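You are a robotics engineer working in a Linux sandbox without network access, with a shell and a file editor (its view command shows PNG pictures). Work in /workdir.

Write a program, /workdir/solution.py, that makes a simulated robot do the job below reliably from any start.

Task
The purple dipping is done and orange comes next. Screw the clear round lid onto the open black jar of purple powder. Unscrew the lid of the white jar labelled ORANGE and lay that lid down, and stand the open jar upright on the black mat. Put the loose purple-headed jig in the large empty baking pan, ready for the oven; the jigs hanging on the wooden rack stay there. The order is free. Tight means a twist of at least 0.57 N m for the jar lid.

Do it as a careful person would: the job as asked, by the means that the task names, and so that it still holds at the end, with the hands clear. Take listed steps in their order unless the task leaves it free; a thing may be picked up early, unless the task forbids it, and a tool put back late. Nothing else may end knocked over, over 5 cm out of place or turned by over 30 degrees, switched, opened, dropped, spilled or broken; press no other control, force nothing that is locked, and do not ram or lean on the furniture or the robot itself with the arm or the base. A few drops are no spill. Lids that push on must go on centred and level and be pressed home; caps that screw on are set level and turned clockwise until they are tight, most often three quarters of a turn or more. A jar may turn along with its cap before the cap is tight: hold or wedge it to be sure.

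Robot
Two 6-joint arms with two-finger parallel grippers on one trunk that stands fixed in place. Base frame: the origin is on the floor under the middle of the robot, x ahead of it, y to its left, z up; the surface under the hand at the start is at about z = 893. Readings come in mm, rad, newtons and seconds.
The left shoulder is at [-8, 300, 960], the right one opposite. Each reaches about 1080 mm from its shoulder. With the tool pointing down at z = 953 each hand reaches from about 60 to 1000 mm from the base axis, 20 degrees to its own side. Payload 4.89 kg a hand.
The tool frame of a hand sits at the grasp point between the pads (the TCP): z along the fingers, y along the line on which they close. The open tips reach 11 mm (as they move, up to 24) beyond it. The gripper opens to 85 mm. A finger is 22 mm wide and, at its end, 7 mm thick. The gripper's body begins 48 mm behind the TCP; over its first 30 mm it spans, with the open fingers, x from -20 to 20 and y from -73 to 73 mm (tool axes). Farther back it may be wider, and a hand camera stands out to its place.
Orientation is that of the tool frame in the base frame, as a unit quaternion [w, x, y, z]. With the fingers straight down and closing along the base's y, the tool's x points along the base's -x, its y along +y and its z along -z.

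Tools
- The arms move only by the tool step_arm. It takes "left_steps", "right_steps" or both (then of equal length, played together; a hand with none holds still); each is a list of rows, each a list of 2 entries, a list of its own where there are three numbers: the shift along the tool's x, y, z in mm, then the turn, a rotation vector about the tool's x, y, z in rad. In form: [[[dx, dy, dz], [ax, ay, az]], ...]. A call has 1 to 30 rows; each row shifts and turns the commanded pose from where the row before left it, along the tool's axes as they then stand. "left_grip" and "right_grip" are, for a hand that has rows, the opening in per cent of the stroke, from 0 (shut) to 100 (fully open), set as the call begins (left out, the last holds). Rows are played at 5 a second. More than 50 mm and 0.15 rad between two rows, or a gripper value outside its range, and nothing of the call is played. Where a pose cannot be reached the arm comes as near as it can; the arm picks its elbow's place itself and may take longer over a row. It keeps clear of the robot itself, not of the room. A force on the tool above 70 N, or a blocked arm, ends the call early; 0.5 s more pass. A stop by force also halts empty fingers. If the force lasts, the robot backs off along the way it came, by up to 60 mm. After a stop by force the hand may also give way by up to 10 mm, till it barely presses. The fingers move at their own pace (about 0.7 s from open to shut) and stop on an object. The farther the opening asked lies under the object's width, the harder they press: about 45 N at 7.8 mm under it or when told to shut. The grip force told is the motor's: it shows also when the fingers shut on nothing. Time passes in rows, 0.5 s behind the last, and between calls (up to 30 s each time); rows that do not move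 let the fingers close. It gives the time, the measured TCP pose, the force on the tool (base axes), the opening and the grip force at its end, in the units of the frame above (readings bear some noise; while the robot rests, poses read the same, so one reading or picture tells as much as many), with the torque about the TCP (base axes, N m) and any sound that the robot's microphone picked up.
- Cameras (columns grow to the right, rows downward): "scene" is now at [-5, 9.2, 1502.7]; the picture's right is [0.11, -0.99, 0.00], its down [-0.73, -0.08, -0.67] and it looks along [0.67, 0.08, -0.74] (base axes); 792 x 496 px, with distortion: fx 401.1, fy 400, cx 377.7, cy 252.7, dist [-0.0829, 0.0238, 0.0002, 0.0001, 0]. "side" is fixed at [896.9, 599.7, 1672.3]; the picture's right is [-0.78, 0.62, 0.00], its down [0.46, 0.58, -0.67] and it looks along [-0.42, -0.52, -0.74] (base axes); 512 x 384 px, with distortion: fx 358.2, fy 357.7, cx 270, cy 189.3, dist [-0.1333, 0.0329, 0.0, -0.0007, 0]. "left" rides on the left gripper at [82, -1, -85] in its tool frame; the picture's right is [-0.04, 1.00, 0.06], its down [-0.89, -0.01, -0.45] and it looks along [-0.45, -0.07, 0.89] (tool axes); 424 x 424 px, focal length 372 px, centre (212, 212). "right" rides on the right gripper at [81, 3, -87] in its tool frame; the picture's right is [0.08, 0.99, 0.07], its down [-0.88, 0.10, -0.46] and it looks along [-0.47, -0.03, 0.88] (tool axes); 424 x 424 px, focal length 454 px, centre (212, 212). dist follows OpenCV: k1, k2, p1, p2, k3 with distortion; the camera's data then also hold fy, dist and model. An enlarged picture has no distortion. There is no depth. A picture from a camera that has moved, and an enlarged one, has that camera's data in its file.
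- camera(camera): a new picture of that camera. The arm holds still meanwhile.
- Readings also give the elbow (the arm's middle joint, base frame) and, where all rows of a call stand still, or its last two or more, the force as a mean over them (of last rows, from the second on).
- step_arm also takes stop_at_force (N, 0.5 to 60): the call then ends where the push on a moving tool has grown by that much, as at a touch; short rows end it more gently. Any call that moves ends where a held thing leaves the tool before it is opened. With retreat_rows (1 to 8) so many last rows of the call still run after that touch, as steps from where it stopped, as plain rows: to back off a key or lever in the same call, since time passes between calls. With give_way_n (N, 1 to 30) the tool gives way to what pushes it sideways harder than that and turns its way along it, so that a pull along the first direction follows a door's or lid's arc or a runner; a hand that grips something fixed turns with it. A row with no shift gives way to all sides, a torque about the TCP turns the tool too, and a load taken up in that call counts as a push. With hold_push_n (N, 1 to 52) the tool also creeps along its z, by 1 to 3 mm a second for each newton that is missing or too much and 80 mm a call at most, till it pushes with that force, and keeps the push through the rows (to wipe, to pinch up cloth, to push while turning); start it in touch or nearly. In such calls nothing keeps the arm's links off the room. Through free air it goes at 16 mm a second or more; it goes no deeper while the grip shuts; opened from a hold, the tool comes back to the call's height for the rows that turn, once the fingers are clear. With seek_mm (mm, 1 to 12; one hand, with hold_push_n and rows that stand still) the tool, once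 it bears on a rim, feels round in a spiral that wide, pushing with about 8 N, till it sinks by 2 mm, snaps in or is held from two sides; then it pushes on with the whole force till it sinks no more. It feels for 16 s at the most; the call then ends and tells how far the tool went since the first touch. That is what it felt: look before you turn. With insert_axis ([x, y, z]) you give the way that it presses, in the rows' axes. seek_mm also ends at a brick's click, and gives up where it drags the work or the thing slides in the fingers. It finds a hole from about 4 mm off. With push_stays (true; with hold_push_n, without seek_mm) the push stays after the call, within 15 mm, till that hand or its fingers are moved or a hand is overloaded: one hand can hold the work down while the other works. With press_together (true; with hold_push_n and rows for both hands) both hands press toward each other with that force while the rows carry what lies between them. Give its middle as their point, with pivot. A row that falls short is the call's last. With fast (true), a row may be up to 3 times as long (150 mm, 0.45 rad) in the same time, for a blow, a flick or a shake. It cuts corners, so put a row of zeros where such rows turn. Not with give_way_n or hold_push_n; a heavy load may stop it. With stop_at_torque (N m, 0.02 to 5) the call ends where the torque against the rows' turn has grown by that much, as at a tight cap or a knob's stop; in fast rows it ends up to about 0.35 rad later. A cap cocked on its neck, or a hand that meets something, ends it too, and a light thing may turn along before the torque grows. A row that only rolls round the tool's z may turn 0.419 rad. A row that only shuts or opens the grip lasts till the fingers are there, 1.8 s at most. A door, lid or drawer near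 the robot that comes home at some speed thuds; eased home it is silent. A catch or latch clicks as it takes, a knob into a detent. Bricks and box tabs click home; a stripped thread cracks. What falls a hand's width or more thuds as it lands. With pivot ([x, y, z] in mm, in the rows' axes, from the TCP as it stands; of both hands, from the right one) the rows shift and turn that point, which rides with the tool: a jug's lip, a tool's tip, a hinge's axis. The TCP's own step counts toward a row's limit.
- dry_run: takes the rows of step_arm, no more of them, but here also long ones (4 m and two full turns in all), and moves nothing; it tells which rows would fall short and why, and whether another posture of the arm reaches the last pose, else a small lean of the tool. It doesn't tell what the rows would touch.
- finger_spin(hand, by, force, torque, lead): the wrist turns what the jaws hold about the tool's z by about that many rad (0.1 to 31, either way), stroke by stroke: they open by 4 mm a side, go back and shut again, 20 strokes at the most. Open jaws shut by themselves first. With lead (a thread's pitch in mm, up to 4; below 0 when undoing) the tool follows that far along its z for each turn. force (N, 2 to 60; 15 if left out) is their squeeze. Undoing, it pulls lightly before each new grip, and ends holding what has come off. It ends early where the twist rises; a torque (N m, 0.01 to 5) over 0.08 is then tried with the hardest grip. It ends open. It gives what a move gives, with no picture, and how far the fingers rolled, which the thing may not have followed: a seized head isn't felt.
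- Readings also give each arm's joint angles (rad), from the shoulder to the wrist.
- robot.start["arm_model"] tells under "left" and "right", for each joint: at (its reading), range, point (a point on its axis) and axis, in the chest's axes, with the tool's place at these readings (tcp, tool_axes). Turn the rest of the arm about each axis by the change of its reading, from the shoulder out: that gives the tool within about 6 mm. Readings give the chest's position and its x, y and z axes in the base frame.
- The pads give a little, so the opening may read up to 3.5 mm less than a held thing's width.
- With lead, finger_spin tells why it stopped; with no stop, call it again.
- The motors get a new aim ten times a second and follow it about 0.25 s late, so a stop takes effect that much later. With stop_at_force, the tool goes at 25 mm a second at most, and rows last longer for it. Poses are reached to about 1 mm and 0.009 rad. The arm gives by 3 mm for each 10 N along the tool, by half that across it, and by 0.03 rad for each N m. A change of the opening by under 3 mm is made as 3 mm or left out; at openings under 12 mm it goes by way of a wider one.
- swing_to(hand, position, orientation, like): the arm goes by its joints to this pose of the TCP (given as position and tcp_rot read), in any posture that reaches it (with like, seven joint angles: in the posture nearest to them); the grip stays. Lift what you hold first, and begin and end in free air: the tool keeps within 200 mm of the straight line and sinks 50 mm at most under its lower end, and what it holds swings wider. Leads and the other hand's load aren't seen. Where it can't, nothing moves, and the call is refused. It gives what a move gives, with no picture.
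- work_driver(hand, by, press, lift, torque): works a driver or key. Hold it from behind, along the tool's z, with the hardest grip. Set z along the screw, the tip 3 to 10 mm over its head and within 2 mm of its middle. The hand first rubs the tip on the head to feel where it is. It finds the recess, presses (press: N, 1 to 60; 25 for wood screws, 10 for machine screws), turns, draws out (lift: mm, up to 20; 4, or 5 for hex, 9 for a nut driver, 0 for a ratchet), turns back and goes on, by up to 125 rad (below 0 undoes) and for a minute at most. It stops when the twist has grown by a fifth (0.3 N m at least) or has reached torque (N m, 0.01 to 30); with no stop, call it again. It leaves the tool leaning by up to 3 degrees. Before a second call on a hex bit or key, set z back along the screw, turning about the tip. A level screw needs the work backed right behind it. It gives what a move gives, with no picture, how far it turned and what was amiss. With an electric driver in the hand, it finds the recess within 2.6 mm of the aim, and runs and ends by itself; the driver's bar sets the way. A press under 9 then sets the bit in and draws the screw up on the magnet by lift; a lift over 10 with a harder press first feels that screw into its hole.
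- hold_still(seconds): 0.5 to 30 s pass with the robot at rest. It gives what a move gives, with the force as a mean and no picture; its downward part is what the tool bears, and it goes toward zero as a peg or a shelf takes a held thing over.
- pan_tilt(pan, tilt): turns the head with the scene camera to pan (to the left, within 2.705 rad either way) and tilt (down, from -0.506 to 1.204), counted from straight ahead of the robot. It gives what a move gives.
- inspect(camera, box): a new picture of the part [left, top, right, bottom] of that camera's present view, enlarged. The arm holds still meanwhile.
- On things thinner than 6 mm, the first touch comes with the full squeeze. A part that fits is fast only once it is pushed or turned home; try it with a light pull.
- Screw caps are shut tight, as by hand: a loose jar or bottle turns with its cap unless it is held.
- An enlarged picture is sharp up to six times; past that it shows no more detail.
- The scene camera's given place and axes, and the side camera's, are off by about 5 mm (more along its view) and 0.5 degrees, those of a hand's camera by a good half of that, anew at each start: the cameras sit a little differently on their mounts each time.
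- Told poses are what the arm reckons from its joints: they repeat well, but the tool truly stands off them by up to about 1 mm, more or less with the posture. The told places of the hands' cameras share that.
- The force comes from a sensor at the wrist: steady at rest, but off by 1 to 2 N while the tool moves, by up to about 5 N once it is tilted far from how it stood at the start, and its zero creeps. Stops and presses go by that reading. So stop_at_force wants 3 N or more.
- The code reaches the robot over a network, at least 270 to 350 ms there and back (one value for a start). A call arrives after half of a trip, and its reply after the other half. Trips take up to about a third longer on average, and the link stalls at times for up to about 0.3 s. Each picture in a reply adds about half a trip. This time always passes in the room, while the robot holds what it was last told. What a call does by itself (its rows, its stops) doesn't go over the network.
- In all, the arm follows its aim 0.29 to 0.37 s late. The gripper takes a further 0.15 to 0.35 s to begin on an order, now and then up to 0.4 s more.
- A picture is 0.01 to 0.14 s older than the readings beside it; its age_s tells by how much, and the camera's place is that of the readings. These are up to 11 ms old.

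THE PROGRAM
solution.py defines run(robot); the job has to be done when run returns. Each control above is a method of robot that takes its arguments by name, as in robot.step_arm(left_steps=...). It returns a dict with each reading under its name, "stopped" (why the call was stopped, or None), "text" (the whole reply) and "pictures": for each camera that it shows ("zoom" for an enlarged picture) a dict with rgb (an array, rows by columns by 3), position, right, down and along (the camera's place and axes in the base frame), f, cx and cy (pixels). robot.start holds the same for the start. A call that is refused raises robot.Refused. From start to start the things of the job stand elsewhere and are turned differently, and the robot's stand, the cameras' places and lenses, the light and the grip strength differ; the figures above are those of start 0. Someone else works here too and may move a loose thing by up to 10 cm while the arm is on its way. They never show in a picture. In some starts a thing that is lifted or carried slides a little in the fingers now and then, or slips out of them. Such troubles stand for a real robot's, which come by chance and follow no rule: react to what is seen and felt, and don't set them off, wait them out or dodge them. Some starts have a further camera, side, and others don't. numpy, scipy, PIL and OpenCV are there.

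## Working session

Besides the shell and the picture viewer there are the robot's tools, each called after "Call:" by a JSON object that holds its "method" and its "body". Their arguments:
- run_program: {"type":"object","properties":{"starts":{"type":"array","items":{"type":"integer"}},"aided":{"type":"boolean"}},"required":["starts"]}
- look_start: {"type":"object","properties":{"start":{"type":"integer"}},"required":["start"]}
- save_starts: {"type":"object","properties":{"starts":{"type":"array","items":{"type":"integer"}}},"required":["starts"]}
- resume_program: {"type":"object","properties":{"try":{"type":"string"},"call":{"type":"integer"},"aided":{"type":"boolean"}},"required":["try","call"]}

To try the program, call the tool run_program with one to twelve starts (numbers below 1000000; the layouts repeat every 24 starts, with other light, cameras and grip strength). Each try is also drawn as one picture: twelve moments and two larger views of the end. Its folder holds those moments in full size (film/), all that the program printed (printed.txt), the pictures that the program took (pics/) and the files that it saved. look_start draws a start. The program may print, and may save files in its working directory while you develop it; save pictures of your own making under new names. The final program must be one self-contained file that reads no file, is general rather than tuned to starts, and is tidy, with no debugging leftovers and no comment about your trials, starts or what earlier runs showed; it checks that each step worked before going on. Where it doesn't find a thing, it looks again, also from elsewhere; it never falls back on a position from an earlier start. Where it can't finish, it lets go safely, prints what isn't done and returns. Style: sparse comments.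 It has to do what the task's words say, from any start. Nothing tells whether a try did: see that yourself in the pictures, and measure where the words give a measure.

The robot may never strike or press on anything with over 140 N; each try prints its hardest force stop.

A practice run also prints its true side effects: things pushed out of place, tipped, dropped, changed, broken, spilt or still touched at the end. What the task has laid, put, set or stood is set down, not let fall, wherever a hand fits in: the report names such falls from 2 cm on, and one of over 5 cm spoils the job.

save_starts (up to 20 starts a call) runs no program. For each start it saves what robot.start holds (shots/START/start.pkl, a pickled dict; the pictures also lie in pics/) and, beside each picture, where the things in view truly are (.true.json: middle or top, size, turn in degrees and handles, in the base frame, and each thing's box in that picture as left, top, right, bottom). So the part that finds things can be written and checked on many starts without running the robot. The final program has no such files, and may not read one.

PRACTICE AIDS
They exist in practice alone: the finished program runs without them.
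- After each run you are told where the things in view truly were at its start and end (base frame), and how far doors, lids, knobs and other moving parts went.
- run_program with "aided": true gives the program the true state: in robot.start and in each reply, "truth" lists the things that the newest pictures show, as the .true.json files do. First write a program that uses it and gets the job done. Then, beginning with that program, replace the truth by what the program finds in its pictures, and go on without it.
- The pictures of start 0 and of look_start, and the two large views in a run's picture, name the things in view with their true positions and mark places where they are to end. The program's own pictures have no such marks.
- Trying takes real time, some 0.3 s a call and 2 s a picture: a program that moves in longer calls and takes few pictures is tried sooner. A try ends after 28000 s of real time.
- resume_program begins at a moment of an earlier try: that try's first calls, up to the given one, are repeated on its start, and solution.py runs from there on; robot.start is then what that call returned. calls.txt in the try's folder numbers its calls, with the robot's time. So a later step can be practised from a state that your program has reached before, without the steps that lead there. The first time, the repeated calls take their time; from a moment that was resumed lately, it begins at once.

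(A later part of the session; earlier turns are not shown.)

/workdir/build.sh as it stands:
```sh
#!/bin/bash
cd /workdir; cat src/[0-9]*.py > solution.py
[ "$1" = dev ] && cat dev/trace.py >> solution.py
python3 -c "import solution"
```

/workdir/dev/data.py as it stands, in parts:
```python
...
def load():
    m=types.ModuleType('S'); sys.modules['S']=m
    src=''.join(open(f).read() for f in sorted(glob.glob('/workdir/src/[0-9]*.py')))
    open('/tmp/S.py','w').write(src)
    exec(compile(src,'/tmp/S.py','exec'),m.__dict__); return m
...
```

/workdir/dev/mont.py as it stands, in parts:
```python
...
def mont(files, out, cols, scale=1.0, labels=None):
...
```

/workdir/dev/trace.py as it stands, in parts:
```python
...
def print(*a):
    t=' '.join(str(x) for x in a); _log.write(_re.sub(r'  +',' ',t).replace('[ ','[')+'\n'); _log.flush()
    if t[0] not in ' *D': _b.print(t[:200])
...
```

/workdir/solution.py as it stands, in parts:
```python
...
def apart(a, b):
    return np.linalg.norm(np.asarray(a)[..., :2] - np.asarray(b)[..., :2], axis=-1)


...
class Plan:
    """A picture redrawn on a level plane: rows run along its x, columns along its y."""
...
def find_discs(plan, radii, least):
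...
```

```bash
cd /workdir && cat src/3_arm.py src/4_job.py
```

```text
# Arms

STILL = [[0.0, 0.0, 0.0], [0.0, 0.0, 0.0]]


def tool(azimuth, dip):
    """Tool axes with the fingers `dip` below level; pointing down, the camera stands out to `azimuth`."""
    z = np.cos(dip) * heading(azimuth) - np.sin(dip) * UP
    y = heading(azimuth - 90 * DEG)
    return np.stack([np.cross(y, z), y, z], 1)


def tip_reach(opening):
    """How far the fingertips stand beyond the TCP."""
    return np.sqrt(57.15 ** 2 - (opening / 2 - 5.3) ** 2) - 32.4


def hand_balls(position, azimuth, dip, opening):
    """Centres and radii of balls that cover the hand."""
    finger = ((opening / 2 + 2, 5, 12), (opening / 2 + 10, -25, 16), (opening / 4 + 32, -60, 21))
    balls = np.array([(0, side * y, z, r) for y, z, r in finger for side in (-1, 1)]
                     + [(0, 0, -70, 25), (-40, 0, -102, 20), (0, 0, -125, 40), (0, 0, -180, 42), (0, 0, -242, 60)])
    return position + balls[:, :3] @ tool(azimuth, dip).T, balls[:, 3]


def gap_to_jars(centres, radii, jars):
    gaps = [np.hypot(np.maximum(apart(centres, jar.centre) - jar.radius, 0),
                     np.maximum(centres[:, 2] - jar.centre[2], 0)) - radii for jar in jars]
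    return np.min(gaps, initial=100.0)


class Arm:
    def __init__(self, robot, readings, side):
        self.robot, self.readings, self.side = robot, readings, side
        self.outward = 1 if side == "left" else -1
        self.camera_error = np.zeros(3)
        model = readings["arm_model"][side]
        chest, origin = np.array(readings["chest axes"]), np.array(readings["chest position"])
        self.rest, self.limits = np.array(model["at"]), np.array(model["range"]).T
        self.pivots, self.axes = np.array(model["point"]) @ chest + origin, np.array(model["axis"]) @ chest
        self.rest_pose = np.array(model["tcp"]) @ chest + origin, (np.array(model["tool_axes"]) @ chest).T

    def reading(self, name):
        return np.array(self.readings[f"{self.side}_{name}"], float)

    @property
    def position(self):
        return self.reading("position")

    @property
    def frame(self):
        return Rotation.from_quat(np.roll(self.reading("tcp_rot"), -1)).as_matrix()

    @property
    def azimuth(self):
        return (bearing(self.frame[:, 1]) + 90 * DEG) % (360 * DEG)

    @property
    def dip(self):
        return np.arctan2(-self.frame[2, 2], self.frame[2, 0])

    @property
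    def opening(self):
        return float(self.reading("finger_gap"))

    @property
    def tips(self):
        return self.position[2] - tip_reach(self.opening)

    @property
    def holding(self):
        return self.opening > 2.5 and self.reading("finger_force") > 8

    def forward(self, joints):
        rot, shift, pivots, axes = np.eye(3), np.zeros(3), [], []
        for pivot, axis, angle in zip(self.pivots, self.axes, joints - self.rest):
            pivots.append(rot @ pivot + shift)
            axes.append(rot @ axis)
            step = turn(axis, angle)
            shift, rot = shift + rot @ (pivot - step @ pivot), rot @ step
        return rot @ self.rest_pose[0] + shift, rot @ self.rest_pose[1], np.array(pivots), np.array(axes)

    def wrists_for(self, position, azimuth, dip):
        """Where the wrist joints lie in that pose; None if it is out of reach."""
        joints, frame = self.rest, tool(azimuth, dip)
        for _ in range(40):
            tcp, rot, pivots, axes = self.forward(joints)
            error = np.r_[(position - tcp) / 300, rotvec(frame @ rot.T)]
            if np.abs(error).max() < 2e-3:
                return pivots[4:6]
            jacobian = np.c_[np.cross(axes, tcp - pivots) / 300, axes].T * (self.limits[1] > self.limits[0])
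            step = jacobian.T @ np.linalg.solve(jacobian @ jacobian.T + 1e-3 * np.eye(6), error)
            joints = np.clip(joints + step * min(1, 0.3 / np.abs(step).max()), *self.limits)
        return None

    def reaches(self, point):
        farther = point + 6 * heading(bearing(point - self.pivots[0])) + 50 * UP
        return self.wrists_for(farther, 180 * DEG, DOWNWARD) is not None

    def play(self, rows, opening=None, **options):
        """Plays rows and tells why they were stopped, if they were."""
        if opening is not None:
            options[self.side + "_grip"] = float(np.clip(opening / 0.85, 0, 100))
        for first in range(0, len(rows), 30):
            self.readings.update(self.robot.step_arm(**{self.side + "_steps": rows[first:first + 30]}, **options))
            if self.readings["stopped"]:
                break
        return self.readings["stopped"]

    def rows(self, poses, stride=45.0, swing=0.14):
        """Rows through the poses, each given as (position, azimuth, dip)."""
        rows, last, frame = [], np.r_[self.position, self.azimuth, self.dip], self.frame
        for pose in poses:
            change = np.r_[pose] - last
            count = int(max(np.linalg.norm(change[:3]) / stride, np.linalg.norm(change[3:]) / swing)) + 1
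            for _ in range(count):
                last = last + change / count
                after = tool(*last[3:])
                rows.append([(change[:3] / count @ frame).tolist(), rotvec(frame.T @ after).tolist()])
                frame = after
        return rows

    def follow(self, poses, opening=None, stride=45.0, slack=6.0, **options):
        stopped = self.play(self.rows(poses, stride), opening, **options)
        if not stopped and np.linalg.norm(self.position - poses[-1][0]) > 2.5:
            stopped = self.play([STILL] * 2)
        if stopped or np.linalg.norm(self.position - poses[-1][0]) > slack:
            raise Setback(stopped or f"the {self.side} hand fell short")

    def settle(self, position):
        """Takes up what a move through free air has left of the way."""
        for _ in range(2):
            if np.linalg.norm(self.position - position) > 1.0:
                self.follow([(position, self.azimuth, self.dip)], stride=2.0)

    def at_level(self, z):
        return at_height(self.position, z), self.azimuth, DOWNWARD

    def grip(self, opening):
        stopped = self.play([STILL], opening)
        if stopped:
            raise Setback(stopped)

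    def take(self, least, most):
        self.grip(0)
        if not (self.holding and least < self.opening < most):
            raise Setback(f"the {self.side} hand closed to {self.opening:.0f} mm")

    def touch(self, point, above, below):
        """Lowers the TCP toward `point`, gently from `above` it to `below` it, until the tool bears on something."""
        for height, stride in ((above, 5.0), (-below, 1.5)):
            goal = point + height * UP
            if goal[2] < self.position[2]:
                stopped = self.play(self.rows([(goal, self.azimuth, DOWNWARD)], stride), stop_at_force=4.5)
                if stopped and "force" not in stopped:
                    raise Setback(stopped)
                if stopped:
                    return True
        return False

    def picture(self):
        pic = self.robot.camera(camera=self.side)["pictures"][self.side]
        return dict(pic, position=pic["position"] - self.frame @ self.camera_error)


# The workplace

class Bench:
    """What is known of the workplace, and how the hands find their way about it."""

    def __init__(self, robot):
        self.robot, self.readings = robot, dict(robot.start)
        self.left, self.right = (Arm(robot, self.readings, side) for side in ("left", "right"))
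        self.z = self.overview = self.mat = self.mat_plan = self.room = self.bulk_room = None
        self.jars = {}
        self.doubts = []
        self.blocked_holds = []
        self.head_errors = []

    def survey(self):
        """Finds the mat and feels how high it lies."""
        hands = min(self.left.position[2], self.right.position[2])
        pics = [self.robot.camera(camera=name)["pictures"][name] for name in ("scene", "left", "right")]
        self.z = bench_height(pics, hands - 480, hands - 90)
        self.park(straight_back=True)
        for pan in (0.03, 0.35, -0.3):
            self.robot.pan_tilt(pan=pan, tilt=float(np.arctan2(pics[0]["position"][2] - self.z, 620)))
            self.overview = self.robot.camera(camera="scene")["pictures"]["scene"]
            self.mat = find_mat(self.overview, self.z)
            if self.mat:
                break
        else:
            raise Setback("the mat is not in sight")
        pic = self.map_mat()
        room = self.room
        for jar in find_tops(Plan(pic, self.mat.centre + JAR_HEIGHT * UP, self.mat.half + 60, 1.3), is_purple_mouth):
            room = np.minimum(room, apart(self.mat_plan.points, jar.centre) - 100)
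        bare = self.mat_plan.place(np.unravel_index(room.argmax(), room.shape))
        # The line of sight meets the bare spot however high the mat truly lies.
        rise = (pic["position"] - bare) / (pic["position"] - bare)[2]
        arm = self.right if self.right.reaches(bare - 60 * rise) else self.left
        bare = bare + tip_reach(0) * UP
        arm.follow([(at_height(bare + 60 * rise, bare[2] + 140), 180 * DEG, DOWNWARD)], 0)
        arm.follow([(bare + 60 * rise, 180 * DEG, DOWNWARD)], stride=5.0, stop_at_force=4.5)
        if not arm.play(arm.rows([(bare - 60 * rise, 180 * DEG, DOWNWARD)], 3.0), stop_at_force=4.5):
            raise Setback("the mat was not felt")
        self.z = arm.tips
        self.park()
        self.mat = find_mat(pic, self.z)
        if not self.mat:
            raise Setback("the mat does not lie where it was felt")

    def rise(self, arm):
        if arm.position[2] < self.z + TRAVEL_HEIGHT - 5:
            arm.follow([(at_height(arm.position, self.z + TRAVEL_HEIGHT), arm.azimuth, arm.dip)], slack=30.0)

    def park(self, arms=None, straight_back=False):
        for arm in arms or (self.left, self.right):
            berth = np.array([330, 25 + 455 * arm.outward, self.z + 280])
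            if apart(arm.position, berth) > 30:
                self.rise(arm)
                back = [(np.r_[berth[0], arm.position[1:]], arm.azimuth, arm.dip)] if straight_back else []
                arm.follow(back + [(berth, 180 * DEG, DOWNWARD)], 85, slack=30.0)

    def travel(self, arm, position, azimuth, opening):
        """Takes an empty hand to a place above the jars."""
        self.rise(arm)
        goal = at_height(position, max(position[2], self.z + TRAVEL_HEIGHT))
        arm.follow([(goal, azimuth, DOWNWARD)], opening, slack=15.0)

    def zoom(self, centre, half):
        corners = centre + np.array([(a, b, c) for a in (-1, 1) for b in (-1, 1) for c in (0, 1)]) * (*half, 80)
        uv = np.clip(project(self.overview, corners), 0, self.overview["rgb"].shape[1::-1])
        box = [int(edge) for edge in (*uv.min(0), *uv.max(0))]
        pic = self.robot.inspect(camera="scene", box=box)["pictures"]["zoom"]
        error = np.median(self.head_errors, 0) if self.head_errors else np.zeros(3)
        return dict(pic, position=pic["position"] - error, head_error=error)

    def note_head_error(self, pic, guess, true):
        """Learns how the head camera is off from a thing that it saw and a hand has measured."""
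        if "head_error" in pic:
            error = pic["head_error"] + guess.seen_at(pic, true.centre[2]).centre - true.centre
            if np.linalg.norm(error) < 30:
                self.head_errors.append(error)

    def map_mat(self):
        pic = self.zoom(self.mat.centre, self.mat.half + 40)
        if self.head_errors:
            self.mat = find_mat(pic, self.z) or self.mat
        self.mat_plan = Plan(pic, self.mat.centre, self.mat.half + 5, 1.0, self.mat.angle)
        self.room, self.bulk_room = free_room(self.mat_plan, self.mat)
        return pic

    def views(self, side):
        """Pictures of the bench with their middles: the head's, nearest to `side` first, then the hands'."""
        self.park()
        sides = sorted((0, -1, 1), key=lambda s: abs(s - side))
        for s in sides:
            middle = self.mat.point(-30 * abs(s), s * (self.mat.half[1] + 130) + 40 * abs(s))
            yield self.zoom(middle, (230, 290)), middle
        for s in sides:
            arm = self.left if s > 0 else self.right
            middle = self.mat.point(0, s * (self.mat.half[1] + 90) + 90 * abs(s))
            for back in (190, 90):
                self.travel(arm, middle + [-back, 0, 280], 180 * DEG, 85)
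                yield arm.picture(), middle
            self.park()

    def locate(self, name, side, finder, sure=lambda pic, thing: True):
        """The first good find and its picture; doubtful finds count only if there is no other."""
        doubtful = []
        for pic, middle in self.views(side):
            for thing in finder(pic, middle):
                failures = sum(apart(thing.centre, place) < 20 for place in self.doubts)
                if not failures and sure(pic, thing):
                    self.park()
                    return thing, pic
                doubtful.append((failures + 2 * (not sure(pic, thing)), thing, pic))
        if not doubtful:
            raise Setback(f"the {name} is not in sight")
        return min(doubtful, key=lambda find: find[0])[1:]

    def locate_top(self, name, side, height, test, **options):
        def finder(pic, middle):
            tops = find_tops(Plan(pic, middle + height * UP, (290, 360), 1.3), test)
            return [top for top in tops if self.mat.depth(top.centre) > -220]
        return self.locate(name, side, finder, **options)

    def sight(self, arm, guess, azimuth):
        """Looks at a round top from straight above it."""
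        self.travel(arm, guess.centre + 70 * UP, azimuth, 85)
        pic = arm.picture()
        for top in find_discs(Plan(pic, guess.centre, 90, 0.7), guess.radius + np.arange(-3.2, 4.5, 0.8), 0.7):
            if apart(top.centre, guess.centre) < 45:
                return fit_far_edge(pic, top)
        self.doubts.append(guess.centre)
        raise Setback("a thing is not where it was seen")

    def measure(self, arm, guess, level_known=False):
        """Looks from several sides: the errors of the camera and of the level turn with the hand, and cancel."""
        azimuths = (180 + arm.outward * np.array([45, -135, -45, 135])) * DEG
        for _ in range(3):
            views = []
            for azimuth in azimuths:
                views.append((self.sight(arm, guess, azimuth), arm.frame))
                views.sort(key=lambda view: -view[0].score)
                if len(views) > 1 and views[1][0].score > 0.85:
                    break
            (a, frame_a), (b, frame_b) = views[:2]
            error = np.r_[np.linalg.solve((frame_a - frame_b)[:2, :2], (a.centre - b.centre)[:2]), 0]
            top = Disc(at_height(a.centre - frame_a @ error, guess.centre[2]), (a.radius + b.radius) / 2)
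            if apart(top.centre, guess.centre) < 9 and np.linalg.norm(error) < 11:
                if level_known:
                    arm.camera_error += error
                return top
            guess = top
        raise Setback("two views of a thing do not agree")

    def feel(self, arm, top, opening):
        """Finds the height of a jar's top with the fingertips."""
        point = top.centre + tip_reach(opening) * UP
        arm.follow([(point + 22 * UP, arm.azimuth, DOWNWARD)], opening)
        if not arm.touch(point, 14, 14):
            raise Setback("no jar was felt")
        top = replace(top, centre=at_height(top.centre, arm.tips))
        arm.follow([arm.at_level(arm.position[2] + 8)])
        return top

    def other_jars(self, place):
        return [jar for jar in self.jars.values() if apart(jar.centre, place) > 25]

    def grasp_azimuth(self, arm, point, opening):
        """The turn of the hand that best keeps its fingers off the things around `point`."""
        def merit(azimuth):
            centres, radii = hand_balls(point + tip_reach(opening) * UP, azimuth, DOWNWARD, opening)
            room = np.where(self.mat.depth(centres[:2]) > 15, self.mat_plan.read(self.room, centres[:2]), 15)
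            return (min(gap_to_jars(centres, radii, self.other_jars(point)), 20) + min(room.min(), 15)
                    - 2 * abs(azimuth - (180 - 80 * arm.outward) * DEG))
        return max(np.arange(80, 281, 10) * DEG, key=merit)

    def hold_pose(self, jar, azimuth, back=0.0):
        centre = at_height(jar.centre, max((self.z + jar.centre[2]) / 2 - 3, self.z + 29))
        return centre - 8 * heading(azimuth) - back * tool(azimuth, HOLD_DIP)[:, 2], azimuth, HOLD_DIP

    def plan_hold(self, arm, jar):
        """The clearest way for that arm to hold a jar from the side, as (clearance, azimuth)."""
        def clearance(azimuth):
            wrists = arm.wrists_for(*self.hold_pose(jar, azimuth))
            if wrists is None or any(apart(place, jar.centre) < 30 and abs(angle - azimuth) < 15 * DEG
                                     for place, angle in self.blocked_holds):
                return -100.0
            behind = (wrists - self.mat.point(self.mat.half[0], 0)) @ heading(self.mat.angle)
            gaps = [wrists[:, 2].min() - self.z - 100, -20 - behind.max(), 30]
            for back in (0, 35, 70):
                centres, radii = hand_balls(*self.hold_pose(jar, azimuth, back), 85)
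                over_bulk = np.maximum(self.mat_plan.read(self.bulk_room, centres), centres[:, 2] - self.z - 32)
                gaps += [gap_to_jars(centres, radii, self.other_jars(jar.centre)), (over_bulk - radii).min()]
            return min(gaps)

        square = (180 + 90 * arm.outward) * DEG
        options = [(clearance(azimuth), azimuth) for azimuth in square + np.arange(-48, 49, 6) * DEG]
        return max(options, key=lambda option: option[0] - 3 * abs(option[1] - square))

    def free_spots(self, radius, from_jars):
        """Places on the mat with that much room around them, roomiest first, each with its spare room."""
        points, spare = self.mat_plan.points[::4, ::4], self.room[::4, ::4] - radius
        for jar in self.jars.values():
            spare = np.minimum(spare, apart(points, jar.centre) - from_jars)
        while spare.max() > 0:
            best = np.unravel_index(spare.argmax(), spare.shape)
            yield points[best], spare[best]
            spare = np.where(apart(points, points[best]) < 20, 0, spare)

    def carry(self, arm, goal, azimuth, margin=62):
        """Carries a held thing low, around the jars, to above where the TCP is to be at `goal`."""
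        def over_bench(point):
            return abs((point - self.mat.centre) @ heading(self.mat.angle)) < self.mat.half[0]

        way, z = route(arm.position, goal, self.jars.values(), margin, over_bench), goal[2] + CARRY_HEIGHT
        if way is None:
            way, z = [arm.position, goal], goal[2] + TRAVEL_HEIGHT - 20
        if z < arm.position[2]:
            arm.follow([arm.at_level(z)], stride=5.0, stop_at_force=6)
        azimuths = np.linspace(arm.azimuth, azimuth, len(way))
        arm.follow([(at_height(p, z), angle, DOWNWARD) for p, angle in zip(way, azimuths)], stride=30.0)

    def set_down(self, arm, goal, leeway=8.0):
        if not arm.holding:
            raise Setback("the thing has slipped out of the fingers")
        if not arm.touch(goal, 10, 15) or arm.position[2] > goal[2] + leeway:
            raise Setback("the thing did not come to rest on the bench")
        arm.grip(arm.opening + 14)

    def hold(self, arm, jar):
        clearance, azimuth = self.plan_hold(arm, jar)
        if clearance < -8:
            raise Setback("there is no room to hold the jar")
        ready = self.hold_pose(jar, azimuth, 70)
        self.blocked_holds.append((jar.centre, azimuth))
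        arm.follow([(at_height(ready[0] - 60 * heading(azimuth), self.z + TRAVEL_HEIGHT + 10), azimuth, HOLD_DIP),
                    (ready[0] + 60 * UP, azimuth, HOLD_DIP), ready], 85)
        arm.follow([self.hold_pose(jar, azimuth)], stride=5.0, stop_at_force=8)
        self.blocked_holds.pop()
        arm.take(1.5 * jar.radius, 2.2 * jar.radius)
        return azimuth

    def let_go(self, arm):
        """Frees a hand, setting down what it carries, and takes it away."""
        if arm.dip < 60 * DEG:
            arm.grip(85)
            arm.follow([(arm.position - 70 * arm.frame[:, 2], arm.azimuth, arm.dip)], stride=15.0)
        elif arm.holding:
            arm.follow([arm.at_level(arm.position[2] + 2)])
            arm.touch(at_height(arm.position, self.z), 100, 0)
            arm.grip(arm.opening + 14)
        self.park([arm])

    def clear_hands(self):
        for arm in sorted((self.left, self.right), key=lambda arm: -arm.dip):
            for _ in range(3):
                try:
                    self.let_go(arm)
                    break
                except (Setback, self.robot.Refused) as trouble:
                    print(f"The {arm.side} hand is not clear yet: {trouble}")
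```

```bash
cd /workdir && cat src/5_steps.py
```

```text
# The job

def grip_point(top, depth):
    """Where the TCP goes for the fingertips to hold a lid down to `depth` under its top."""
    return top.centre + (tip_reach(2 * top.radius) - depth) * UP


def lid_on_jar(pic, lid, rim):
    """The lid at its true level if it lies on that rim, else None."""
    raised = rim and lid.seen_at(pic, rim.centre[2] + LID_HEIGHT)
    return raised if raised and apart(raised.centre, rim.centre) < 30 else None


class Job(Bench):
    def __init__(self, robot):
        super().__init__(robot)
        self.purple_rim = self.orange_rim = self.orange_stand = None
        self.clear_lid_place = self.white_lid_place = self.jig_place = None

    def sharing(self, *places, held=None):
        """The arm that works from above at these places, and the one that holds the jar."""
        def merit(pair):
            return (all(pair[0].reaches(place + 50 * UP) for place in places),
                    held is None or self.plan_hold(pair[1], held)[0] > -3)
        return max((self.right, self.left), (self.left, self.right), key=merit)

    def pick_up(self, arm, place, azimuth, opening, widths, on_bench=True):
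        """Grips a flat thing that lies at `place`; returns how high the TCP is over its underside."""
        floor = place[2]
        arm.follow([(place + 48 * UP, azimuth, DOWNWARD)], opening, stride=5.0, stop_at_force=6)
        if on_bench:
            if not arm.touch(place + tip_reach(opening) * UP, 7, 10):
                raise Setback("the bench was not felt")
            if not 0 < arm.tips - floor < 4:
                floor = arm.tips
        height = max(arm.tips, floor) if on_bench else floor
        point = at_height(place, height + tip_reach(np.mean(widths)) + 1)
        arm.follow([(point, azimuth, DOWNWARD)], stride=5.0, stop_at_force=6)
        arm.take(*widths)
        return arm.position[2] - floor

    def pick_lid(self, arm, lid, on_bench=True):
        place, opening = lid.centre - LID_HEIGHT * UP, 2 * lid.radius + 14
        azimuth = self.grasp_azimuth(arm, place, opening)
        if apart(self.sight(arm, lid, azimuth).centre, lid.centre) > 6:
            raise Setback("the lid has moved")
        return self.pick_up(arm, place, azimuth, opening, (1.8 * lid.radius, 2.2 * lid.radius), on_bench)

    def lay_lid(self, arm, place, hang):
        lid = Disc(at_height(place, self.z + LID_HEIGHT), arm.opening / 2)
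        goal = at_height(place, self.z + hang)
        self.carry(arm, goal, self.grasp_azimuth(arm, at_height(place, self.z), arm.opening + 14))
        self.set_down(arm, goal)
        self.sight(arm, lid, arm.azimuth)

    def leave_jar(self, arm, jar, toward):
        """Takes a lid sideways off a jar, so that it can be lowered."""
        z = max(arm.position[2], jar.centre[2] + 36)
        aside = next((point for point in np.linspace(jar.centre, toward, 30)
                      if all(apart(point, other.centre) > 100 for other in self.jars.values())), toward)
        arm.follow([arm.at_level(z)], stride=20.0)
        arm.follow([(at_height(aside, z), self.grasp_azimuth(arm, at_height(aside, self.z), 80), DOWNWARD)], stride=20.0)

    def regrip(self, arm, point, azimuth, width):
        arm.grip(width + 12)
        arm.follow([(arm.position, azimuth, DOWNWARD)])
        arm.settle(point)
        arm.take(width - 6, width + 6)

    # Purple jar

    def shut_purple_jar(self):
        def is_clear_lid(pic, lid):
            return lid.score > 0.88 and not shows_orange(pic, lid.seen_at(pic, self.z + JAR_HEIGHT))

        self.map_mat()
        guess, pic = self.locate_top("clear lid", 0, LID_HEIGHT, is_lid, sure=is_clear_lid)
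        rim = self.purple_rim
        lid = lid_on_jar(pic, guess, rim)
        if lid:
            turner, holder = self.sharing(rim.centre, held=rim)
            lid = self.feel(turner, self.measure(turner, lid), 0)
            if lid.centre[2] - rim.centre[2] > LID_HEIGHT - 3:
                self.seat_lid(turner, rim, self.pick_lid(turner, lid, on_bench=False))
        else:
            mouth = self.locate_top("purple jar", 0, JAR_HEIGHT, is_purple_mouth)[0]
            turner, holder = self.sharing(mouth.centre, guess.centre, held=mouth)
            lid = self.measure(turner, guess, level_known=True)
            self.note_head_error(pic, guess, lid)
            self.clear_lid_place = lid.centre
            rim = self.measure(turner, replace(mouth, radius=lid.radius - LID_WALL))
            rim = self.purple_rim = self.feel(turner, rim, 2 * rim.radius - 9)
            self.jars["purple"] = Disc(rim.centre + 6 * UP, lid.radius)
            self.seat_lid(turner, rim, self.pick_lid(turner, lid))
        self.screw_on(turner, holder, replace(rim, centre=at_height(turner.position, rim.centre[2])), 2 * lid.radius)

    def seat_lid(self, arm, rim, hang):
        """Taps the held lid about until it sinks over the jar's neck, or else lays it back."""
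        on_rim = rim.centre + hang * UP
        arm.follow([arm.at_level(on_rim[2] + 14)], stride=20.0)
        arm.follow([(on_rim + 14 * UP, arm.azimuth, DOWNWARD)], stride=20.0)
        points = on_rim + np.mgrid[-5:5.1:0.2, -5:5.1:0.2, 0:1].reshape(3, -1).T
        chance = 1 / (1 + apart(points, on_rim) ** 2)
        for _ in range(25):
            point, z = points[chance.argmax()], min(arm.position[2] + 4, on_rim[2] + 14)
            arm.follow([arm.at_level(z), (at_height(point, z), arm.azimuth, DOWNWARD)], stride=2.0)
            if not arm.touch(point, 16, 14) or not arm.holding or arm.position[2] > on_rim[2] + 6:
                break
            if arm.position[2] < on_rim[2] - 3:
                return
            chance *= np.clip((apart(points, arm.position) / 0.9) ** 2, 0.02, 1)
        if arm.holding:
            self.leave_jar(arm, rim, self.clear_lid_place)
            self.lay_lid(arm, self.clear_lid_place, hang)
        raise Setback("the lid did not go over the neck")

    def screw_on(self, turner, holder, rim, width):
        point = rim.centre + (tip_reach(width) - 4) * UP
        turner.grip(width + 12)
        turner.follow([(turner.position, self.plan_hold(holder, rim)[1], DOWNWARD)])
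        turner.follow([(point, turner.azimuth, DOWNWARD)], stride=5.0, stop_at_force=6)
        middle = self.hold(holder, rim)
        for _ in range(11):
            self.regrip(turner, point, middle + STROKE, width)
            stopped = turner.play([[[0, 0, 1.2], [0, 0, 0]]] + [[[0, 0, 0.02], [0, 0, STROKE / 12]]] * 24,
                                  stop_at_torque=0.2)
            if stopped and self.tighten(turner, point, middle, width):
                return
        raise Setback("the lid does not get tight")

    def tighten(self, arm, point, middle, width):
        """Inches the lid on, and lets go while the twist is still on it so that it is not turned back."""
        self.regrip(arm, point, middle + STROKE / 2, width)
        slack = arm.reading("torque")[2]
        for _ in range(24):
            if arm.play([[[0, 0, 0], [0, 0, DEG]], STILL, STILL]):
                return False
            twist = arm.reading("torque")[2] - slack
            if twist >= TIGHT:
                arm.grip(width + 12)
                print(f"The purple jar is shut with {twist:.2f} N m.")
                return True
        return False

    # Orange jar

    def open_orange_jar(self):
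        if self.orange_rim:
            return self.fetch_white_lid()
        last = self.jars.pop("orange", None)
        self.map_mat()
        guess, pic = self.locate_top("orange jar", 0 if last else -1, JAR_HEIGHT, self.is_white_jar, sure=shows_orange)
        turner, holder = self.sharing(guess.centre)
        top = self.approach_jar(turner, guess, 180 * DEG)
        self.note_head_error(pic, guess, top)
        if self.white_lid_place is None:
            self.white_lid_place = top.centre
        if self.orange_stand is None or apart(top.centre, self.orange_stand) > 10 or self.plan_hold(holder, top)[0] < 0:
            top = self.move_orange_jar(turner, holder, top)
        self.jars["orange"] = top
        hang = self.unscrew(turner, holder, top)
        self.orange_rim = Disc(top.centre - 3 * UP, top.radius - LID_WALL)
        self.let_go(holder)
        self.leave_jar(turner, top, self.white_lid_place)
        self.lay_lid(turner, self.white_lid_place, hang)

    def is_white_jar(self, pic, top):
        return top.score > 0.8 and is_lid(pic, top) and len(self.other_jars(top.centre)) == len(self.jars)

    def approach_jar(self, arm, guess, azimuth):
        top = self.feel(arm, self.sight(arm, guess, azimuth), 30)
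        return self.sight(arm, top, azimuth)

    def move_orange_jar(self, turner, holder, top):
        """Stands the jar, still shut, on a free part of the mat where the other hand can hold it."""
        def merit(option):
            spot, spare = option
            if not turner.reaches(spot + (JAR_HEIGHT + 30) * UP) or apart(spot, self.white_lid_place) < 90:
                return -1000
            clearance = self.plan_hold(holder, replace(top, centre=at_height(spot, top.centre[2])))[0]
            return min(spare, 14) + min(clearance, 20) - 0.01 * apart(spot, self.mat.centre)

        options = list(islice(self.free_spots(top.radius + 3, 110), 30))
        if not options:
            raise Setback("there is no room on the mat")
        stand = self.orange_stand = max(options, key=merit)[0]
        point = grip_point(top, LID_HEIGHT + 4)
        azimuth = self.grasp_azimuth(turner, top.centre, 85) if self.mat.depth(top.centre) > 0 else turner.azimuth
        turner.follow([(point + 28 * UP, azimuth, DOWNWARD)], 85)
        turner.follow([(point, azimuth, DOWNWARD)], stride=5.0, stop_at_force=6)
        turner.take(1.8 * top.radius, 2.2 * top.radius)
        goal = at_height(stand, point[2])
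        self.carry(turner, goal, azimuth)
        self.set_down(turner, goal, leeway=14.0)
        top = replace(top, centre=at_height(stand, top.centre[2]))
        return self.approach_jar(turner, top, self.plan_hold(holder, top)[1])

    def unscrew(self, turner, holder, top):
        """Ends with the lid lifted off; returns how high the TCP is over its underside."""
        point, width = grip_point(top, LID_HEIGHT - 2), 2 * top.radius
        turner.follow([(point + 22 * UP, self.plan_hold(holder, top)[1], DOWNWARD)], width + 14)
        turner.follow([(point, turner.azimuth, DOWNWARD)], stride=5.0, stop_at_force=6)
        middle = self.hold(holder, top)
        for stroke in range(14):
            self.regrip(turner, point + min(0.45 * stroke, 2) * UP, middle - STROKE, width)
            turner.follow([(turner.position + 0.45 * UP, middle + STROKE, DOWNWARD)])
            slack = turner.reading("ft_force")[2]
            turner.play([[[0, 0, -3], [0, 0, 0]], STILL, STILL])
            if abs(turner.reading("ft_force")[2] - slack) > 2.5:
                turner.play([[[0, 0, 3], [0, 0, 0]]])
            elif not turner.play([[[0, 0, -2], [0, 0, 0]]] * 8, stop_at_force=5):
                return tip_reach(width) + 2
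        raise Setback("the lid does not come off")

    def fetch_white_lid(self):
        """Lays down a lid that did not get to its place."""
        def is_white_lid(pic, lid):
            return lid.score > 0.85 and is_lid(pic, lid) and not lid_on_jar(pic, lid, self.purple_rim)

        self.map_mat()
        guess, pic = self.locate_top("white lid", 0, LID_HEIGHT, is_white_lid)
        lid = lid_on_jar(pic, guess, self.orange_rim)
        place = next(self.free_spots(self.orange_rim.radius + 14, 100), [self.white_lid_place])[0]
        arm = self.sharing((lid or guess).centre, place)[0]
        if lid:
            hang = self.pick_lid(arm, self.feel(arm, self.measure(arm, lid), 0), on_bench=False)
            self.leave_jar(arm, self.orange_rim, place)
        else:
            hang = self.pick_lid(arm, self.measure(arm, guess))
        self.lay_lid(arm, place, hang)

    def check_orange_jar(self):
        if not self.orange_rim:
            raise Setback("the jar is not open")
        rim = self.sight(self.sharing(self.orange_rim.centre)[0], self.orange_rim, 180 * DEG)
        if self.mat.depth(rim.centre) < rim.radius:
            raise Setback("the jar is not on the mat")

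    # Jig

    def put_jig_in_pan(self):
        def pans(pic, middle):
            return find_pans(pic, middle + PAN_HEIGHT * UP, (280, 340))

        def jigs(pic, middle):
            return [jig for jig in find_jigs(Plan(pic, middle + 4 * UP, (290, 360), 1.0))
                    if self.mat.depth(jig.centre) > -170 or pan.depth(jig.centre) > -100]

        for _ in range(4):
            pan = self.locate("baking pan", 1, pans)[0]
            side = 0 if self.jig_place is None else round((self.jig_place - self.mat.centre)[1] / 500)
            jig = self.locate("purple jig", side, jigs)[0]
            if pan.depth(np.array([jig.centre, jig.centre + JIG_LENGTH * heading(jig.hook)])).min() > 15:
                return
            self.move_jig(jig, pan)
        raise Setback("the jig does not get into the pan")

    def move_jig(self, jig, pan):
        """Takes the jig to the pan, or else to where the other hand can take it on."""
        self.map_mat()
        arm, other = sorted((self.left, self.right), key=lambda arm: (
            not arm.reaches(jig.centre + 75 * UP), not arm.reaches(pan.centre), apart(arm.pivots[0], jig.centre)))
        goal = pan.centre
        if not arm.reaches(goal):
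            goal = next((spot for spot, _ in self.free_spots(18, 80)
                         if arm.reaches(spot + 75 * UP) and other.reaches(spot + 75 * UP)), None)
            if goal is None:
                raise Setback("there is no place that both hands reach")
        jig, hang = self.pick_jig(arm, jig)

        def carry_to(middle):
            self.jig_place = at_height(middle - 0.4 * JIG_LENGTH * heading(jig.hook), self.z + hang)
            self.carry(arm, self.jig_place, arm.azimuth)

        carry_to(goal)
        if goal is pan.centre:
            for now in find_pans(self.zoom(pan.centre, (240, 280)), pan.centre, 290):
                if apart(now.centre, goal) > 25 and arm.reaches(now.centre):
                    carry_to(now.centre)
        self.set_down(arm, self.jig_place)
        self.park()

    def pick_jig(self, arm, jig):
        """Grips the jig across its head; returns how it lay and how high the TCP is over its underside."""
        def look():
            seen = find_jigs(Plan(arm.picture(), jig.centre, 70, 0.5))
            if not seen:
                self.doubts.append(jig.centre)
                raise Setback("the jig is not where it was seen")
            return seen[0]

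        def along():
            return (jig.hook - 90 * DEG) % (180 * DEG) + 90 * DEG

        self.travel(arm, jig.centre, along(), 60)
        jig = look()
        arm.follow([(at_height(jig.centre, self.z + 70), along(), DOWNWARD)], 36, stride=5.0, stop_at_force=6)
        jig = look()
        return jig, self.pick_up(arm, at_height(jig.centre, self.z), arm.azimuth, 32, (5, 24))


def run(robot):
    job = Job(robot)

    def attempt(step, tries):
        for _ in range(tries):
            try:
                step()
                return True
            except (Setback, ValueError, robot.Refused) as trouble:
                print(f"Setback in {step.__name__}: {trouble}")
            finally:
                job.clear_hands()
        return False

    ready = attempt(job.survey, 3)
    for step, tries, what in ((job.shut_purple_jar, 5, "screwing the clear lid onto the purple jar"),
                              (job.open_orange_jar, 5, "unscrewing the orange jar's lid and laying it down"),
                              (job.check_orange_jar, 2, "standing the open orange jar on the mat"),
                              (job.put_jig_in_pan, 5, "putting the jig in the baking pan")):
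        print(f"{'Done' if ready and attempt(step, tries) else 'Not done'}: {what}.")
```

```bash
cd /workdir && ls && ls runs 2>/dev/null | tail -30; cat dev/trace.py; ls dev
```

```text
build.sh
dev
pics
runs
shots
solution.py
src
start0
view
013_start121
013_start122
013_start123
013_start124
013_start125
013_start126
013_start127
013_start128
013_start129
013_start130
013_start132
014_start122
015_start131
015_start133
015_start134
015_start135
015_start136
015_start137
015_start138
015_start139
015_start140
015_start141
015_start142
015_start143
016_start126
016_start136
016_start141
016_start143
016_start148
016_start4


# ---- dev tracing
import sys as _sys, pickle as _pickle
import builtins as _b, re as _re
_log=open('trace.txt','w')
def print(*a):
    t=' '.join(str(x) for x in a); _log.write(_re.sub(r'  +',' ',t).replace('[ ','[')+'\n'); _log.flush()
    if t[0] not in ' *D': _b.print(t[:200])
np.set_printoptions(precision=1, suppress=True, linewidth=200)
def _who():
    f=_sys._getframe(2); n=[]
    while f and f.f_code.co_name not in('attempt','run'):
        if f.f_code.co_name not in('follow','_w','_play'): n.append(f.f_code.co_name)
        f=f.f_back
    return '<'.join(n[:3])
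_op=Arm.play
def _play(self,rows,opening=None,**o):
    r=_op(self,rows,opening,**o)
    print('  %6.1f %s %-38s'%(self.readings['time'],self.side[0],_who()),self.position,'az %.0f'%(self.azimuth/DEG),'gap %.1f/%.0f'%(self.opening,self.reading('finger_force')),'F',self.reading('ft_force'),'Tz %.2f'%self.reading('torque')[2],'STOP' if r else '')
    for l in self.readings['text'].split('\n'):
        if l and not l.startswith(('left_','right_','time','chest','head','left joints','right joints','hardest','stops so')) and 'as much as was asked' not in l: print('   >>',l)
    return r
Arm.play=_play
def _short(v):
    if isinstance(v,dict): return 'pic'
    if isinstance(v,(tuple,list)): return ' '.join(_short(x) for x in v)
    if isinstance(v,Disc): return 'Disc%s r%.1f s%.2f'%(v.centre,v.radius,v.score)
    if isinstance(v,Jig): return 'Jig%s %.0f s%.2f'%(v.centre,v.hook/DEG,v.score)
    if isinstance(v,Rect): return 'Rect%s %s %.0f s%.2f'%(v.centre,2*v.half,v.angle/DEG,v.score)
    if isinstance(v,float): return '%.2f'%v
    return str(v)
def _wrap(c,n):
    o=getattr(c,n)
    def _w(self,*a,**k):
        r=o(self,*a,**k)
        if n!='plan_hold' or 'hold' in _who().split('<'): print('*',n,a[0] if a and isinstance(a[0],str) else '',_short(r),_short((self.z,self.mat)) if n=='survey' else '')
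        return r
    _w.__name__=n; setattr(c,n,_w)
for _n in ('survey','locate','sight','measure','feel','plan_hold','pick_up'): _wrap(Job,_n)
_fp=find_pans
def find_pans(*a):
    r=_fp(*a); print('* pans',_short(r)); return r
class _Spy:
    def __init__(s,r): s.r=r; s.pics=[]
    def __getattr__(s,n):
        f=getattr(s.r,n)
        if n not in('camera','inspect'): return f
        def g(**k):
            r=f(**k)
            for name,p in r['pictures'].items(): s.pics.append((name,_who(),{k:v for k,v in p.items()}))
            return r
        return g
_run=run
def run(robot):
    s=_Spy(robot)
    try: _run(s)
    finally: _pickle.dump(s.pics,open('pics.pkl','wb'))
base.py
common.py
data.py
e1.py
e2.py
e3.py
e4.py
e5.py
e6.py
ed.py
kin.py
layouts.py
mont.py
trace.py
```

```bash
cd /workdir && grep -n -B6 -A3 "Setback" runs/015_start143/trace.txt | cut -c1-170 | head -40; python3 - <<'E'
import pickle
p=pickle.load(open('runs/015_start143/pics.pkl','rb'))
print([(i,a,b) for i,(a,b,c) in enumerate(p) if 'lay_lid' in b])
E
grep -n "lay_lid" runs/016_start143/trace.txt | cut -c1-170| tail -4; cat dev/mont.py
```

```text
71- 177.3 r seat_lid<shut_purple_jar [482.4 -175.4 974.2] az 130 gap 65.7/36 F [-0.3 0.7 0. ] Tz 0.01 
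72- 179.2 r touch<seat_lid<shut_purple_jar [482.5 -175.5 970.3] az 130 gap 65.7/35 F [-0.2 -0.5 1.6] Tz 0.01 STOP
73- 181.9 r seat_lid<shut_purple_jar [530.5 -46.6 990.9] az 130 gap 65.7/35 F [-0.1 -1.4 0.6] Tz 0.01 
74- 186.2 r touch<set_down<seat_lid [530.4 -46.3 909.3] az 130 gap 65.7/34 F [0.8 -1.3 0.7] Tz 0.02 
75- 188.9 r touch<set_down<seat_lid [530.9 -46.6 899.5] az 130 gap 65.7/34 F [0.2 -0.3 2.2] Tz 0.03 STOP
76- 190.5 r grip<set_down<seat_lid [530.9 -46.6 899.5] az 130 gap 80.3/0 F [0.6 -0.1 1.4] Tz 0.03 
77:Setback in shut_purple_jar: the lid did not go over the neck
78- 194.3 r park<let_go<clear_hands [329.2 -430.4 1159.4] az 180 gap 85.2/0 F [-0.5 0.6 1.1] Tz 0.01 
79-* locate clear lid Disc[530.4 -47.8 892.4] r33.2 s0.99 pic 
80-* locate purple jar Disc[487.5 -177.8 947.4] r30.0 s0.95 pic 
[]
203: 463.8 r touch<set_down<lay_lid [622.9 39.1 909.8] az 260 gap 65.1/36 F [-0.5 0.6 2.3] Tz 0.03 
204: 466.5 r touch<set_down<lay_lid [623. 39. 900.4] az 260 gap 65.1/36 F [-0.6 1. 2.7] Tz 0.03 STOP
205: 468.0 r grip<set_down<lay_lid [622.9 39. 900.4] az 260 gap 79.0/0 F [-0.8 0.8 2.1] Tz 0.03 
207: 471.2 r travel<sight<lay_lid [623. 39. 1006.1] az 260 gap 85.2/0 F [-0.2 0. 1.2] Tz 0.01 
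import sys, cv2, numpy as np
def mont(files, out, cols, scale=1.0, labels=None):
    ims=[cv2.imread(f) if isinstance(f,str) else f for f in files]
    h=max(i.shape[0] for i in ims); w=max(i.shape[1] for i in ims)
    rows=(len(ims)+cols-1)//cols
    M=np.zeros((rows*h,cols*w,3),np.uint8)
    for k,i in enumerate(ims):
        i=i.copy()
        lab=labels[k] if labels else (files[k].replace('/pics','')[-28:] if isinstance(files[k],str) else str(k))
        cv2.putText(i,lab,(4,14),0,0.45,(0,255,255),1)
        M[k//cols*h:k//cols*h+i.shape[0],k%cols*w:k%cols*w+i.shape[1]]=i
    if scale!=1: M=cv2.resize(M,None,fx=scale,fy=scale,interpolation=cv2.INTER_AREA if scale<1 else cv2.INTER_CUBIC)
    cv2.imwrite(out,M)
if __name__=='__main__':
    mont(sys.argv[4:],sys.argv[1],int(sys.argv[2]),float(sys.argv[3]))
```

```bash
cd /workdir && grep -n -B5 -A3 "Setback in open" runs/015_start143/trace.txt | cut -c1-170 | head -40; sed -n 205,212p runs/016_start143/trace.txt | cut -c1-150; python3 - <<'E'
import pickle
p=pickle.load(open('runs/015_start143/pics.pkl','rb'))
print([(i,a,b) for i,(a,b,c) in enumerate(p)])
E
grep -h "^\* sight" runs/01[356]_*/trace.txt | awk '{print $NF}' | sort | uniq -c | head -20
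```

```text
 468.0 r grip<set_down<lay_lid [622.9 39. 900.4] az 260 gap 79.0/0 F [-0.8 0.8 2.1] Tz 0.03 
 469.5 r rise<travel<sight [622.9 38.9 1006.1] az 260 gap 79.0/0 F [-0.5 -0.2 1.3] Tz 0.02 
 471.2 r travel<sight<lay_lid [623. 39. 1006.1] az 260 gap 85.2/0 F [-0.2 0. 1.2] Tz 0.01 
* sight Disc[622.4 38.3 892.2] r32.9 s1.00 
 475.4 r park<let_go<clear_hands [330.8 -430. 1159.3] az 180 gap 85.2/0 F [-0.7 -0.3 1. ] Tz 0.03 
Done: unscrewing the orange jar's lid and laying it down.
 479.3 r travel<sight<check_orange_jar [563.3 -70.9 1021.9] az 180 gap 85.2/0 F [-0.4 0. 0.7] Tz 0.03 
* sight Disc[562.2 -68.2 952. ] r28.9 s1.00 
[(0, 'scene', 'survey'), (1, 'left', 'survey'), (2, 'right', 'survey'), (3, 'scene', 'survey'), (4, 'zoom', 'zoom<map_mat<survey'), (5, 'zoom', 'zoom<map_mat<shut_purple_jar'), (6, 'zoom', 'zoom<views<locate'), (7, 'zoom', 'zoom<views<locate'), (8, 'right', 'picture<sight<measure'), (9, 'right', 'picture<sight<measure'), (10, 'right', 'picture<sight<measure'), (11, 'right', 'picture<sight<measure'), (12, 'right', 'picture<sight<measure'), (13, 'right', 'picture<sight<measure'), (14, 'right', 'picture<sight<measure'), (15, 'right', 'picture<sight<measure'), (16, 'right', 'picture<sight<pick_lid'), (17, 'zoom', 'zoom<map_mat<shut_purple_jar'), (18, 'zoom', 'zoom<views<locate'), (19, 'zoom', 'zoom<views<locate'), (20, 'right', 'picture<sight<measure'), (21, 'right', 'picture<sight<measure'), (22, 'right', 'picture<sight<measure'), (23, 'right', 'picture<sight<measure'), (24, 'right', 'picture<sight<pick_lid'), (25, 'zoom', 'zoom<map_mat<open_orange_jar'), (26, 'zoom', 'zoom<views<locate'), (27, 'right', 'picture<sight<approach_jar'), (28, 'right', 'picture<sight<approach_jar'), (29, 'right', 'picture<sight<approach_jar'), (30, 'right', 'picture<sight<approach_jar'),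 (31, 'zoom', 'zoom<views<locate'), (32, 'zoom', 'zoom<views<locate'), (33, 'zoom', 'zoom<map_mat<move_jig'), (34, 'right', 'picture<move_jig<put_jig_in_pan'), (35, 'right', 'picture<move_jig<put_jig_in_pan'), (36, 'zoom', 'zoom<views<locate'), (37, 'zoom', 'zoom<views<locate'), (38, 'zoom', 'zoom<map_mat<move_jig'), (39, 'right', 'picture<move_jig<put_jig_in_pan'), (40, 'right', 'picture<move_jig<put_jig_in_pan'), (41, 'zoom', 'zoom<views<locate'), (42, 'zoom', 'zoom<views<locate'), (43, 'zoom', 'zoom<map_mat<move_jig'), (44, 'left', 'picture<move_jig<put_jig_in_pan'), (45, 'left', 'picture<move_jig<put_jig_in_pan'), (46, 'zoom', 'zoom<views<locate'), (47, 'zoom', 'zoom<views<locate')]
      1 s0.55
      2 s0.57
      1 s0.58
      1 s0.60
      1 s0.64
      1 s0.66
      1 s0.68
      1 s0.70
      1 s0.73
      1 s0.74
      1 s0.75
      1 s0.76
      3 s0.78
      1 s0.79
      1 s0.80
      1 s0.82
      1 s0.83
      1 s0.84
      3 s0.85
      1 s0.86
```

```bash
cd /workdir && grep -n "Setback" runs/016_*/trace.txt runs/015_*/trace.txt | cut -c1-170; python3 - <<'E'
import pickle
p=pickle.load(open('runs/016_start143/pics.pkl','rb'))
print([(i,a,b) for i,(a,b,c) in enumerate(p) if 'lay_lid' in b])
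E
grep -n -B4 "Setback in open" runs/016_start143/trace.txt | cut -c1-170
```

```text
runs/016_start143/trace.txt:176:Setback in open_orange_jar: a thing is not where it was seen
runs/015_start141/trace.txt:60:Setback in shut_purple_jar: the left hand closed to 57 mm
runs/015_start141/trace.txt:83:Setback in shut_purple_jar: the left hand closed to 57 mm
runs/015_start141/trace.txt:106:Setback in shut_purple_jar: the left hand closed to 57 mm
runs/015_start141/trace.txt:129:Setback in shut_purple_jar: the left hand closed to 57 mm
runs/015_start141/trace.txt:153:Setback in shut_purple_jar: the left hand closed to 57 mm
runs/015_start141/trace.txt:227:Setback in open_orange_jar: the right hand fell short
runs/015_start141/trace.txt:241:Setback in open_orange_jar: the white lid is not in sight
runs/015_start141/trace.txt:252:Setback in open_orange_jar: the white lid is not in sight
runs/015_start141/trace.txt:262:Setback in open_orange_jar: the white lid is not in sight
runs/015_start141/trace.txt:272:Setback in open_orange_jar: the white lid is not in sight
runs/015_start143/trace.txt:77:Setback in shut_purple_jar: the lid did not go over the neck
[(23, 'right', 'picture<sight<lay_lid'), (37, 'right', 'picture<sight<lay_lid')]
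172- 387.8 r touch<set_down<lay_lid [577.5 -415.4 899.3] az 260 gap 65.1/36 F [-0.3 -0.8 2.3] Tz 0.04 STOP
173- 389.4 r grip<set_down<lay_lid [577.5 -415.4 899.3] az 260 gap 79.0/0 F [-0.5 -0.8 1.6] Tz 0.05 
174- 390.9 r rise<travel<sight [577.4 -415.4 1005.6] az 260 gap 79.0/0 F [-0.6 0.7 0.7] Tz 0.03 
175- 392.6 r travel<sight<lay_lid [578.5 -415.6 1006.6] az 260 gap 85.2/0 F [-0.7 -0.7 1. ] Tz 0.03 
176:Setback in open_orange_jar: a thing is not where it was seen
```

```bash
cd /workdir && ./build.sh && cat > dev/e7.py <<'E'
import sys; sys.path.insert(0,'.'); sys.path.insert(0,'dev')
import pickle, numpy as np, cv2
from solution import *
from mont import mont
p=pickle.load(open('runs/016_start143/pics.pkl','rb'))
pic=p[23][2]
c=np.array([577.5,-415.4,892.])
plan=Plan(pic,c,90,0.7)
print(find_discs(plan,32.5+np.arange(-3.2,4.5,0.8),0.3)[:4])
ims=[np.ascontiguousarray(p[i][2]['rgb'][...,::-1]) for i in (19,20,23)]
mont(ims,'view/a.png',3)
E
python3 dev/e7.py
```

```text
[Disc(centre=array([ 578.2, -415.4,  892. ]), radius=np.float64(31.7), score=np.float32(0.71287626)), Disc(centre=array([ 561.4, -497.3,  892. ]), radius=np.float64(33.3), score=np.float32(0.3567031))]
```

View /workdir/view/a.png

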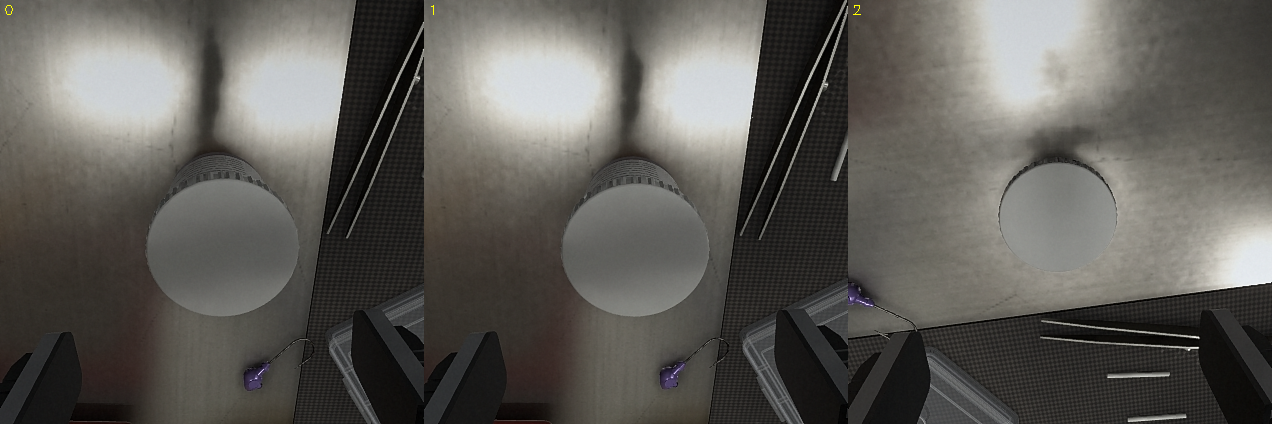

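```bash
cd /workdir && cat > dev/e8.py <<'E'
import sys; sys.path.insert(0,'.'); sys.path.insert(0,'dev')
import pickle, numpy as np, cv2, glob, re
from solution import *
from multiprocessing import Pool
def f(d):
    try: p=pickle.load(open(d+'/pics.pkl','rb'))
    except Exception: return []
    ps=[x for x in p if 'sight' in x[1]]
    ls=[l for l in open(d+'/trace.txt') if l.startswith('* sight') or 'not where it was seen' in l and 'jig' not in l]
    out=[]
    if len(ps)!=len(ls): return []
    for (cam,who,pic),l in zip(ps,ls):
        m=re.search(r'Disc\[(.*)\] r([\d.]+)',l)
        if not m: continue
        c=np.array([float(v) for v in m.group(1).split()]); r=float(m.group(2))
        ds=find_discs(Plan(pic,c,90,0.7),r+np.arange(-3.2,4.5,0.8),0.2)
        t=[x.score for x in ds if apart(x.centre,c)<6]; fa=[x.score for x in ds if apart(x.centre,c)>=6 and x.score<0.8]
        out.append((d,who,max(t,default=0),max(fa,default=0)))
    return out
cv2.setNumThreads(1)
R=sum(Pool(4).map(f,sorted(glob.glob('runs/01[1356]_*'))),[])
t=np.array([r[2] for r in R]); fa=np.array([r[3] for r in R])
print(len(R),np.sort(t)[:12].round(2),np.sort(fa)[-12:].round(2),np.percentile(fa,[50,90,97]))
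for r in sorted(R,key=lambda r:r[2])[:6]: print(r)
E
python3 dev/e8.py
```

```text
450 [0.   0.   0.75 0.77 0.78 0.79 0.8  0.81 0.82 0.82 0.82 0.82] [0.7  0.71 0.71 0.71 0.73 0.75 0.75 0.76 0.76 0.77 0.8  0.8 ] [0.37940769 0.57528756 0.68973562]
('runs/015_start141', 'picture<sight<measure', 0, np.float32(0.6511992))
('runs/015_start141', 'picture<sight<measure', 0, np.float32(0.44428563))
('runs/016_start143', 'picture<sight<pick_lid', np.float32(0.74785066), np.float32(0.35493654))
('runs/015_start141', 'picture<sight<measure', np.float32(0.7682067), np.float32(0.37242478))
('runs/015_start141', 'picture<sight<measure', np.float32(0.7840328), np.float32(0.39317793))
('runs/015_start141', 'picture<sight<measure', np.float32(0.7874959), np.float32(0.41877547))
```

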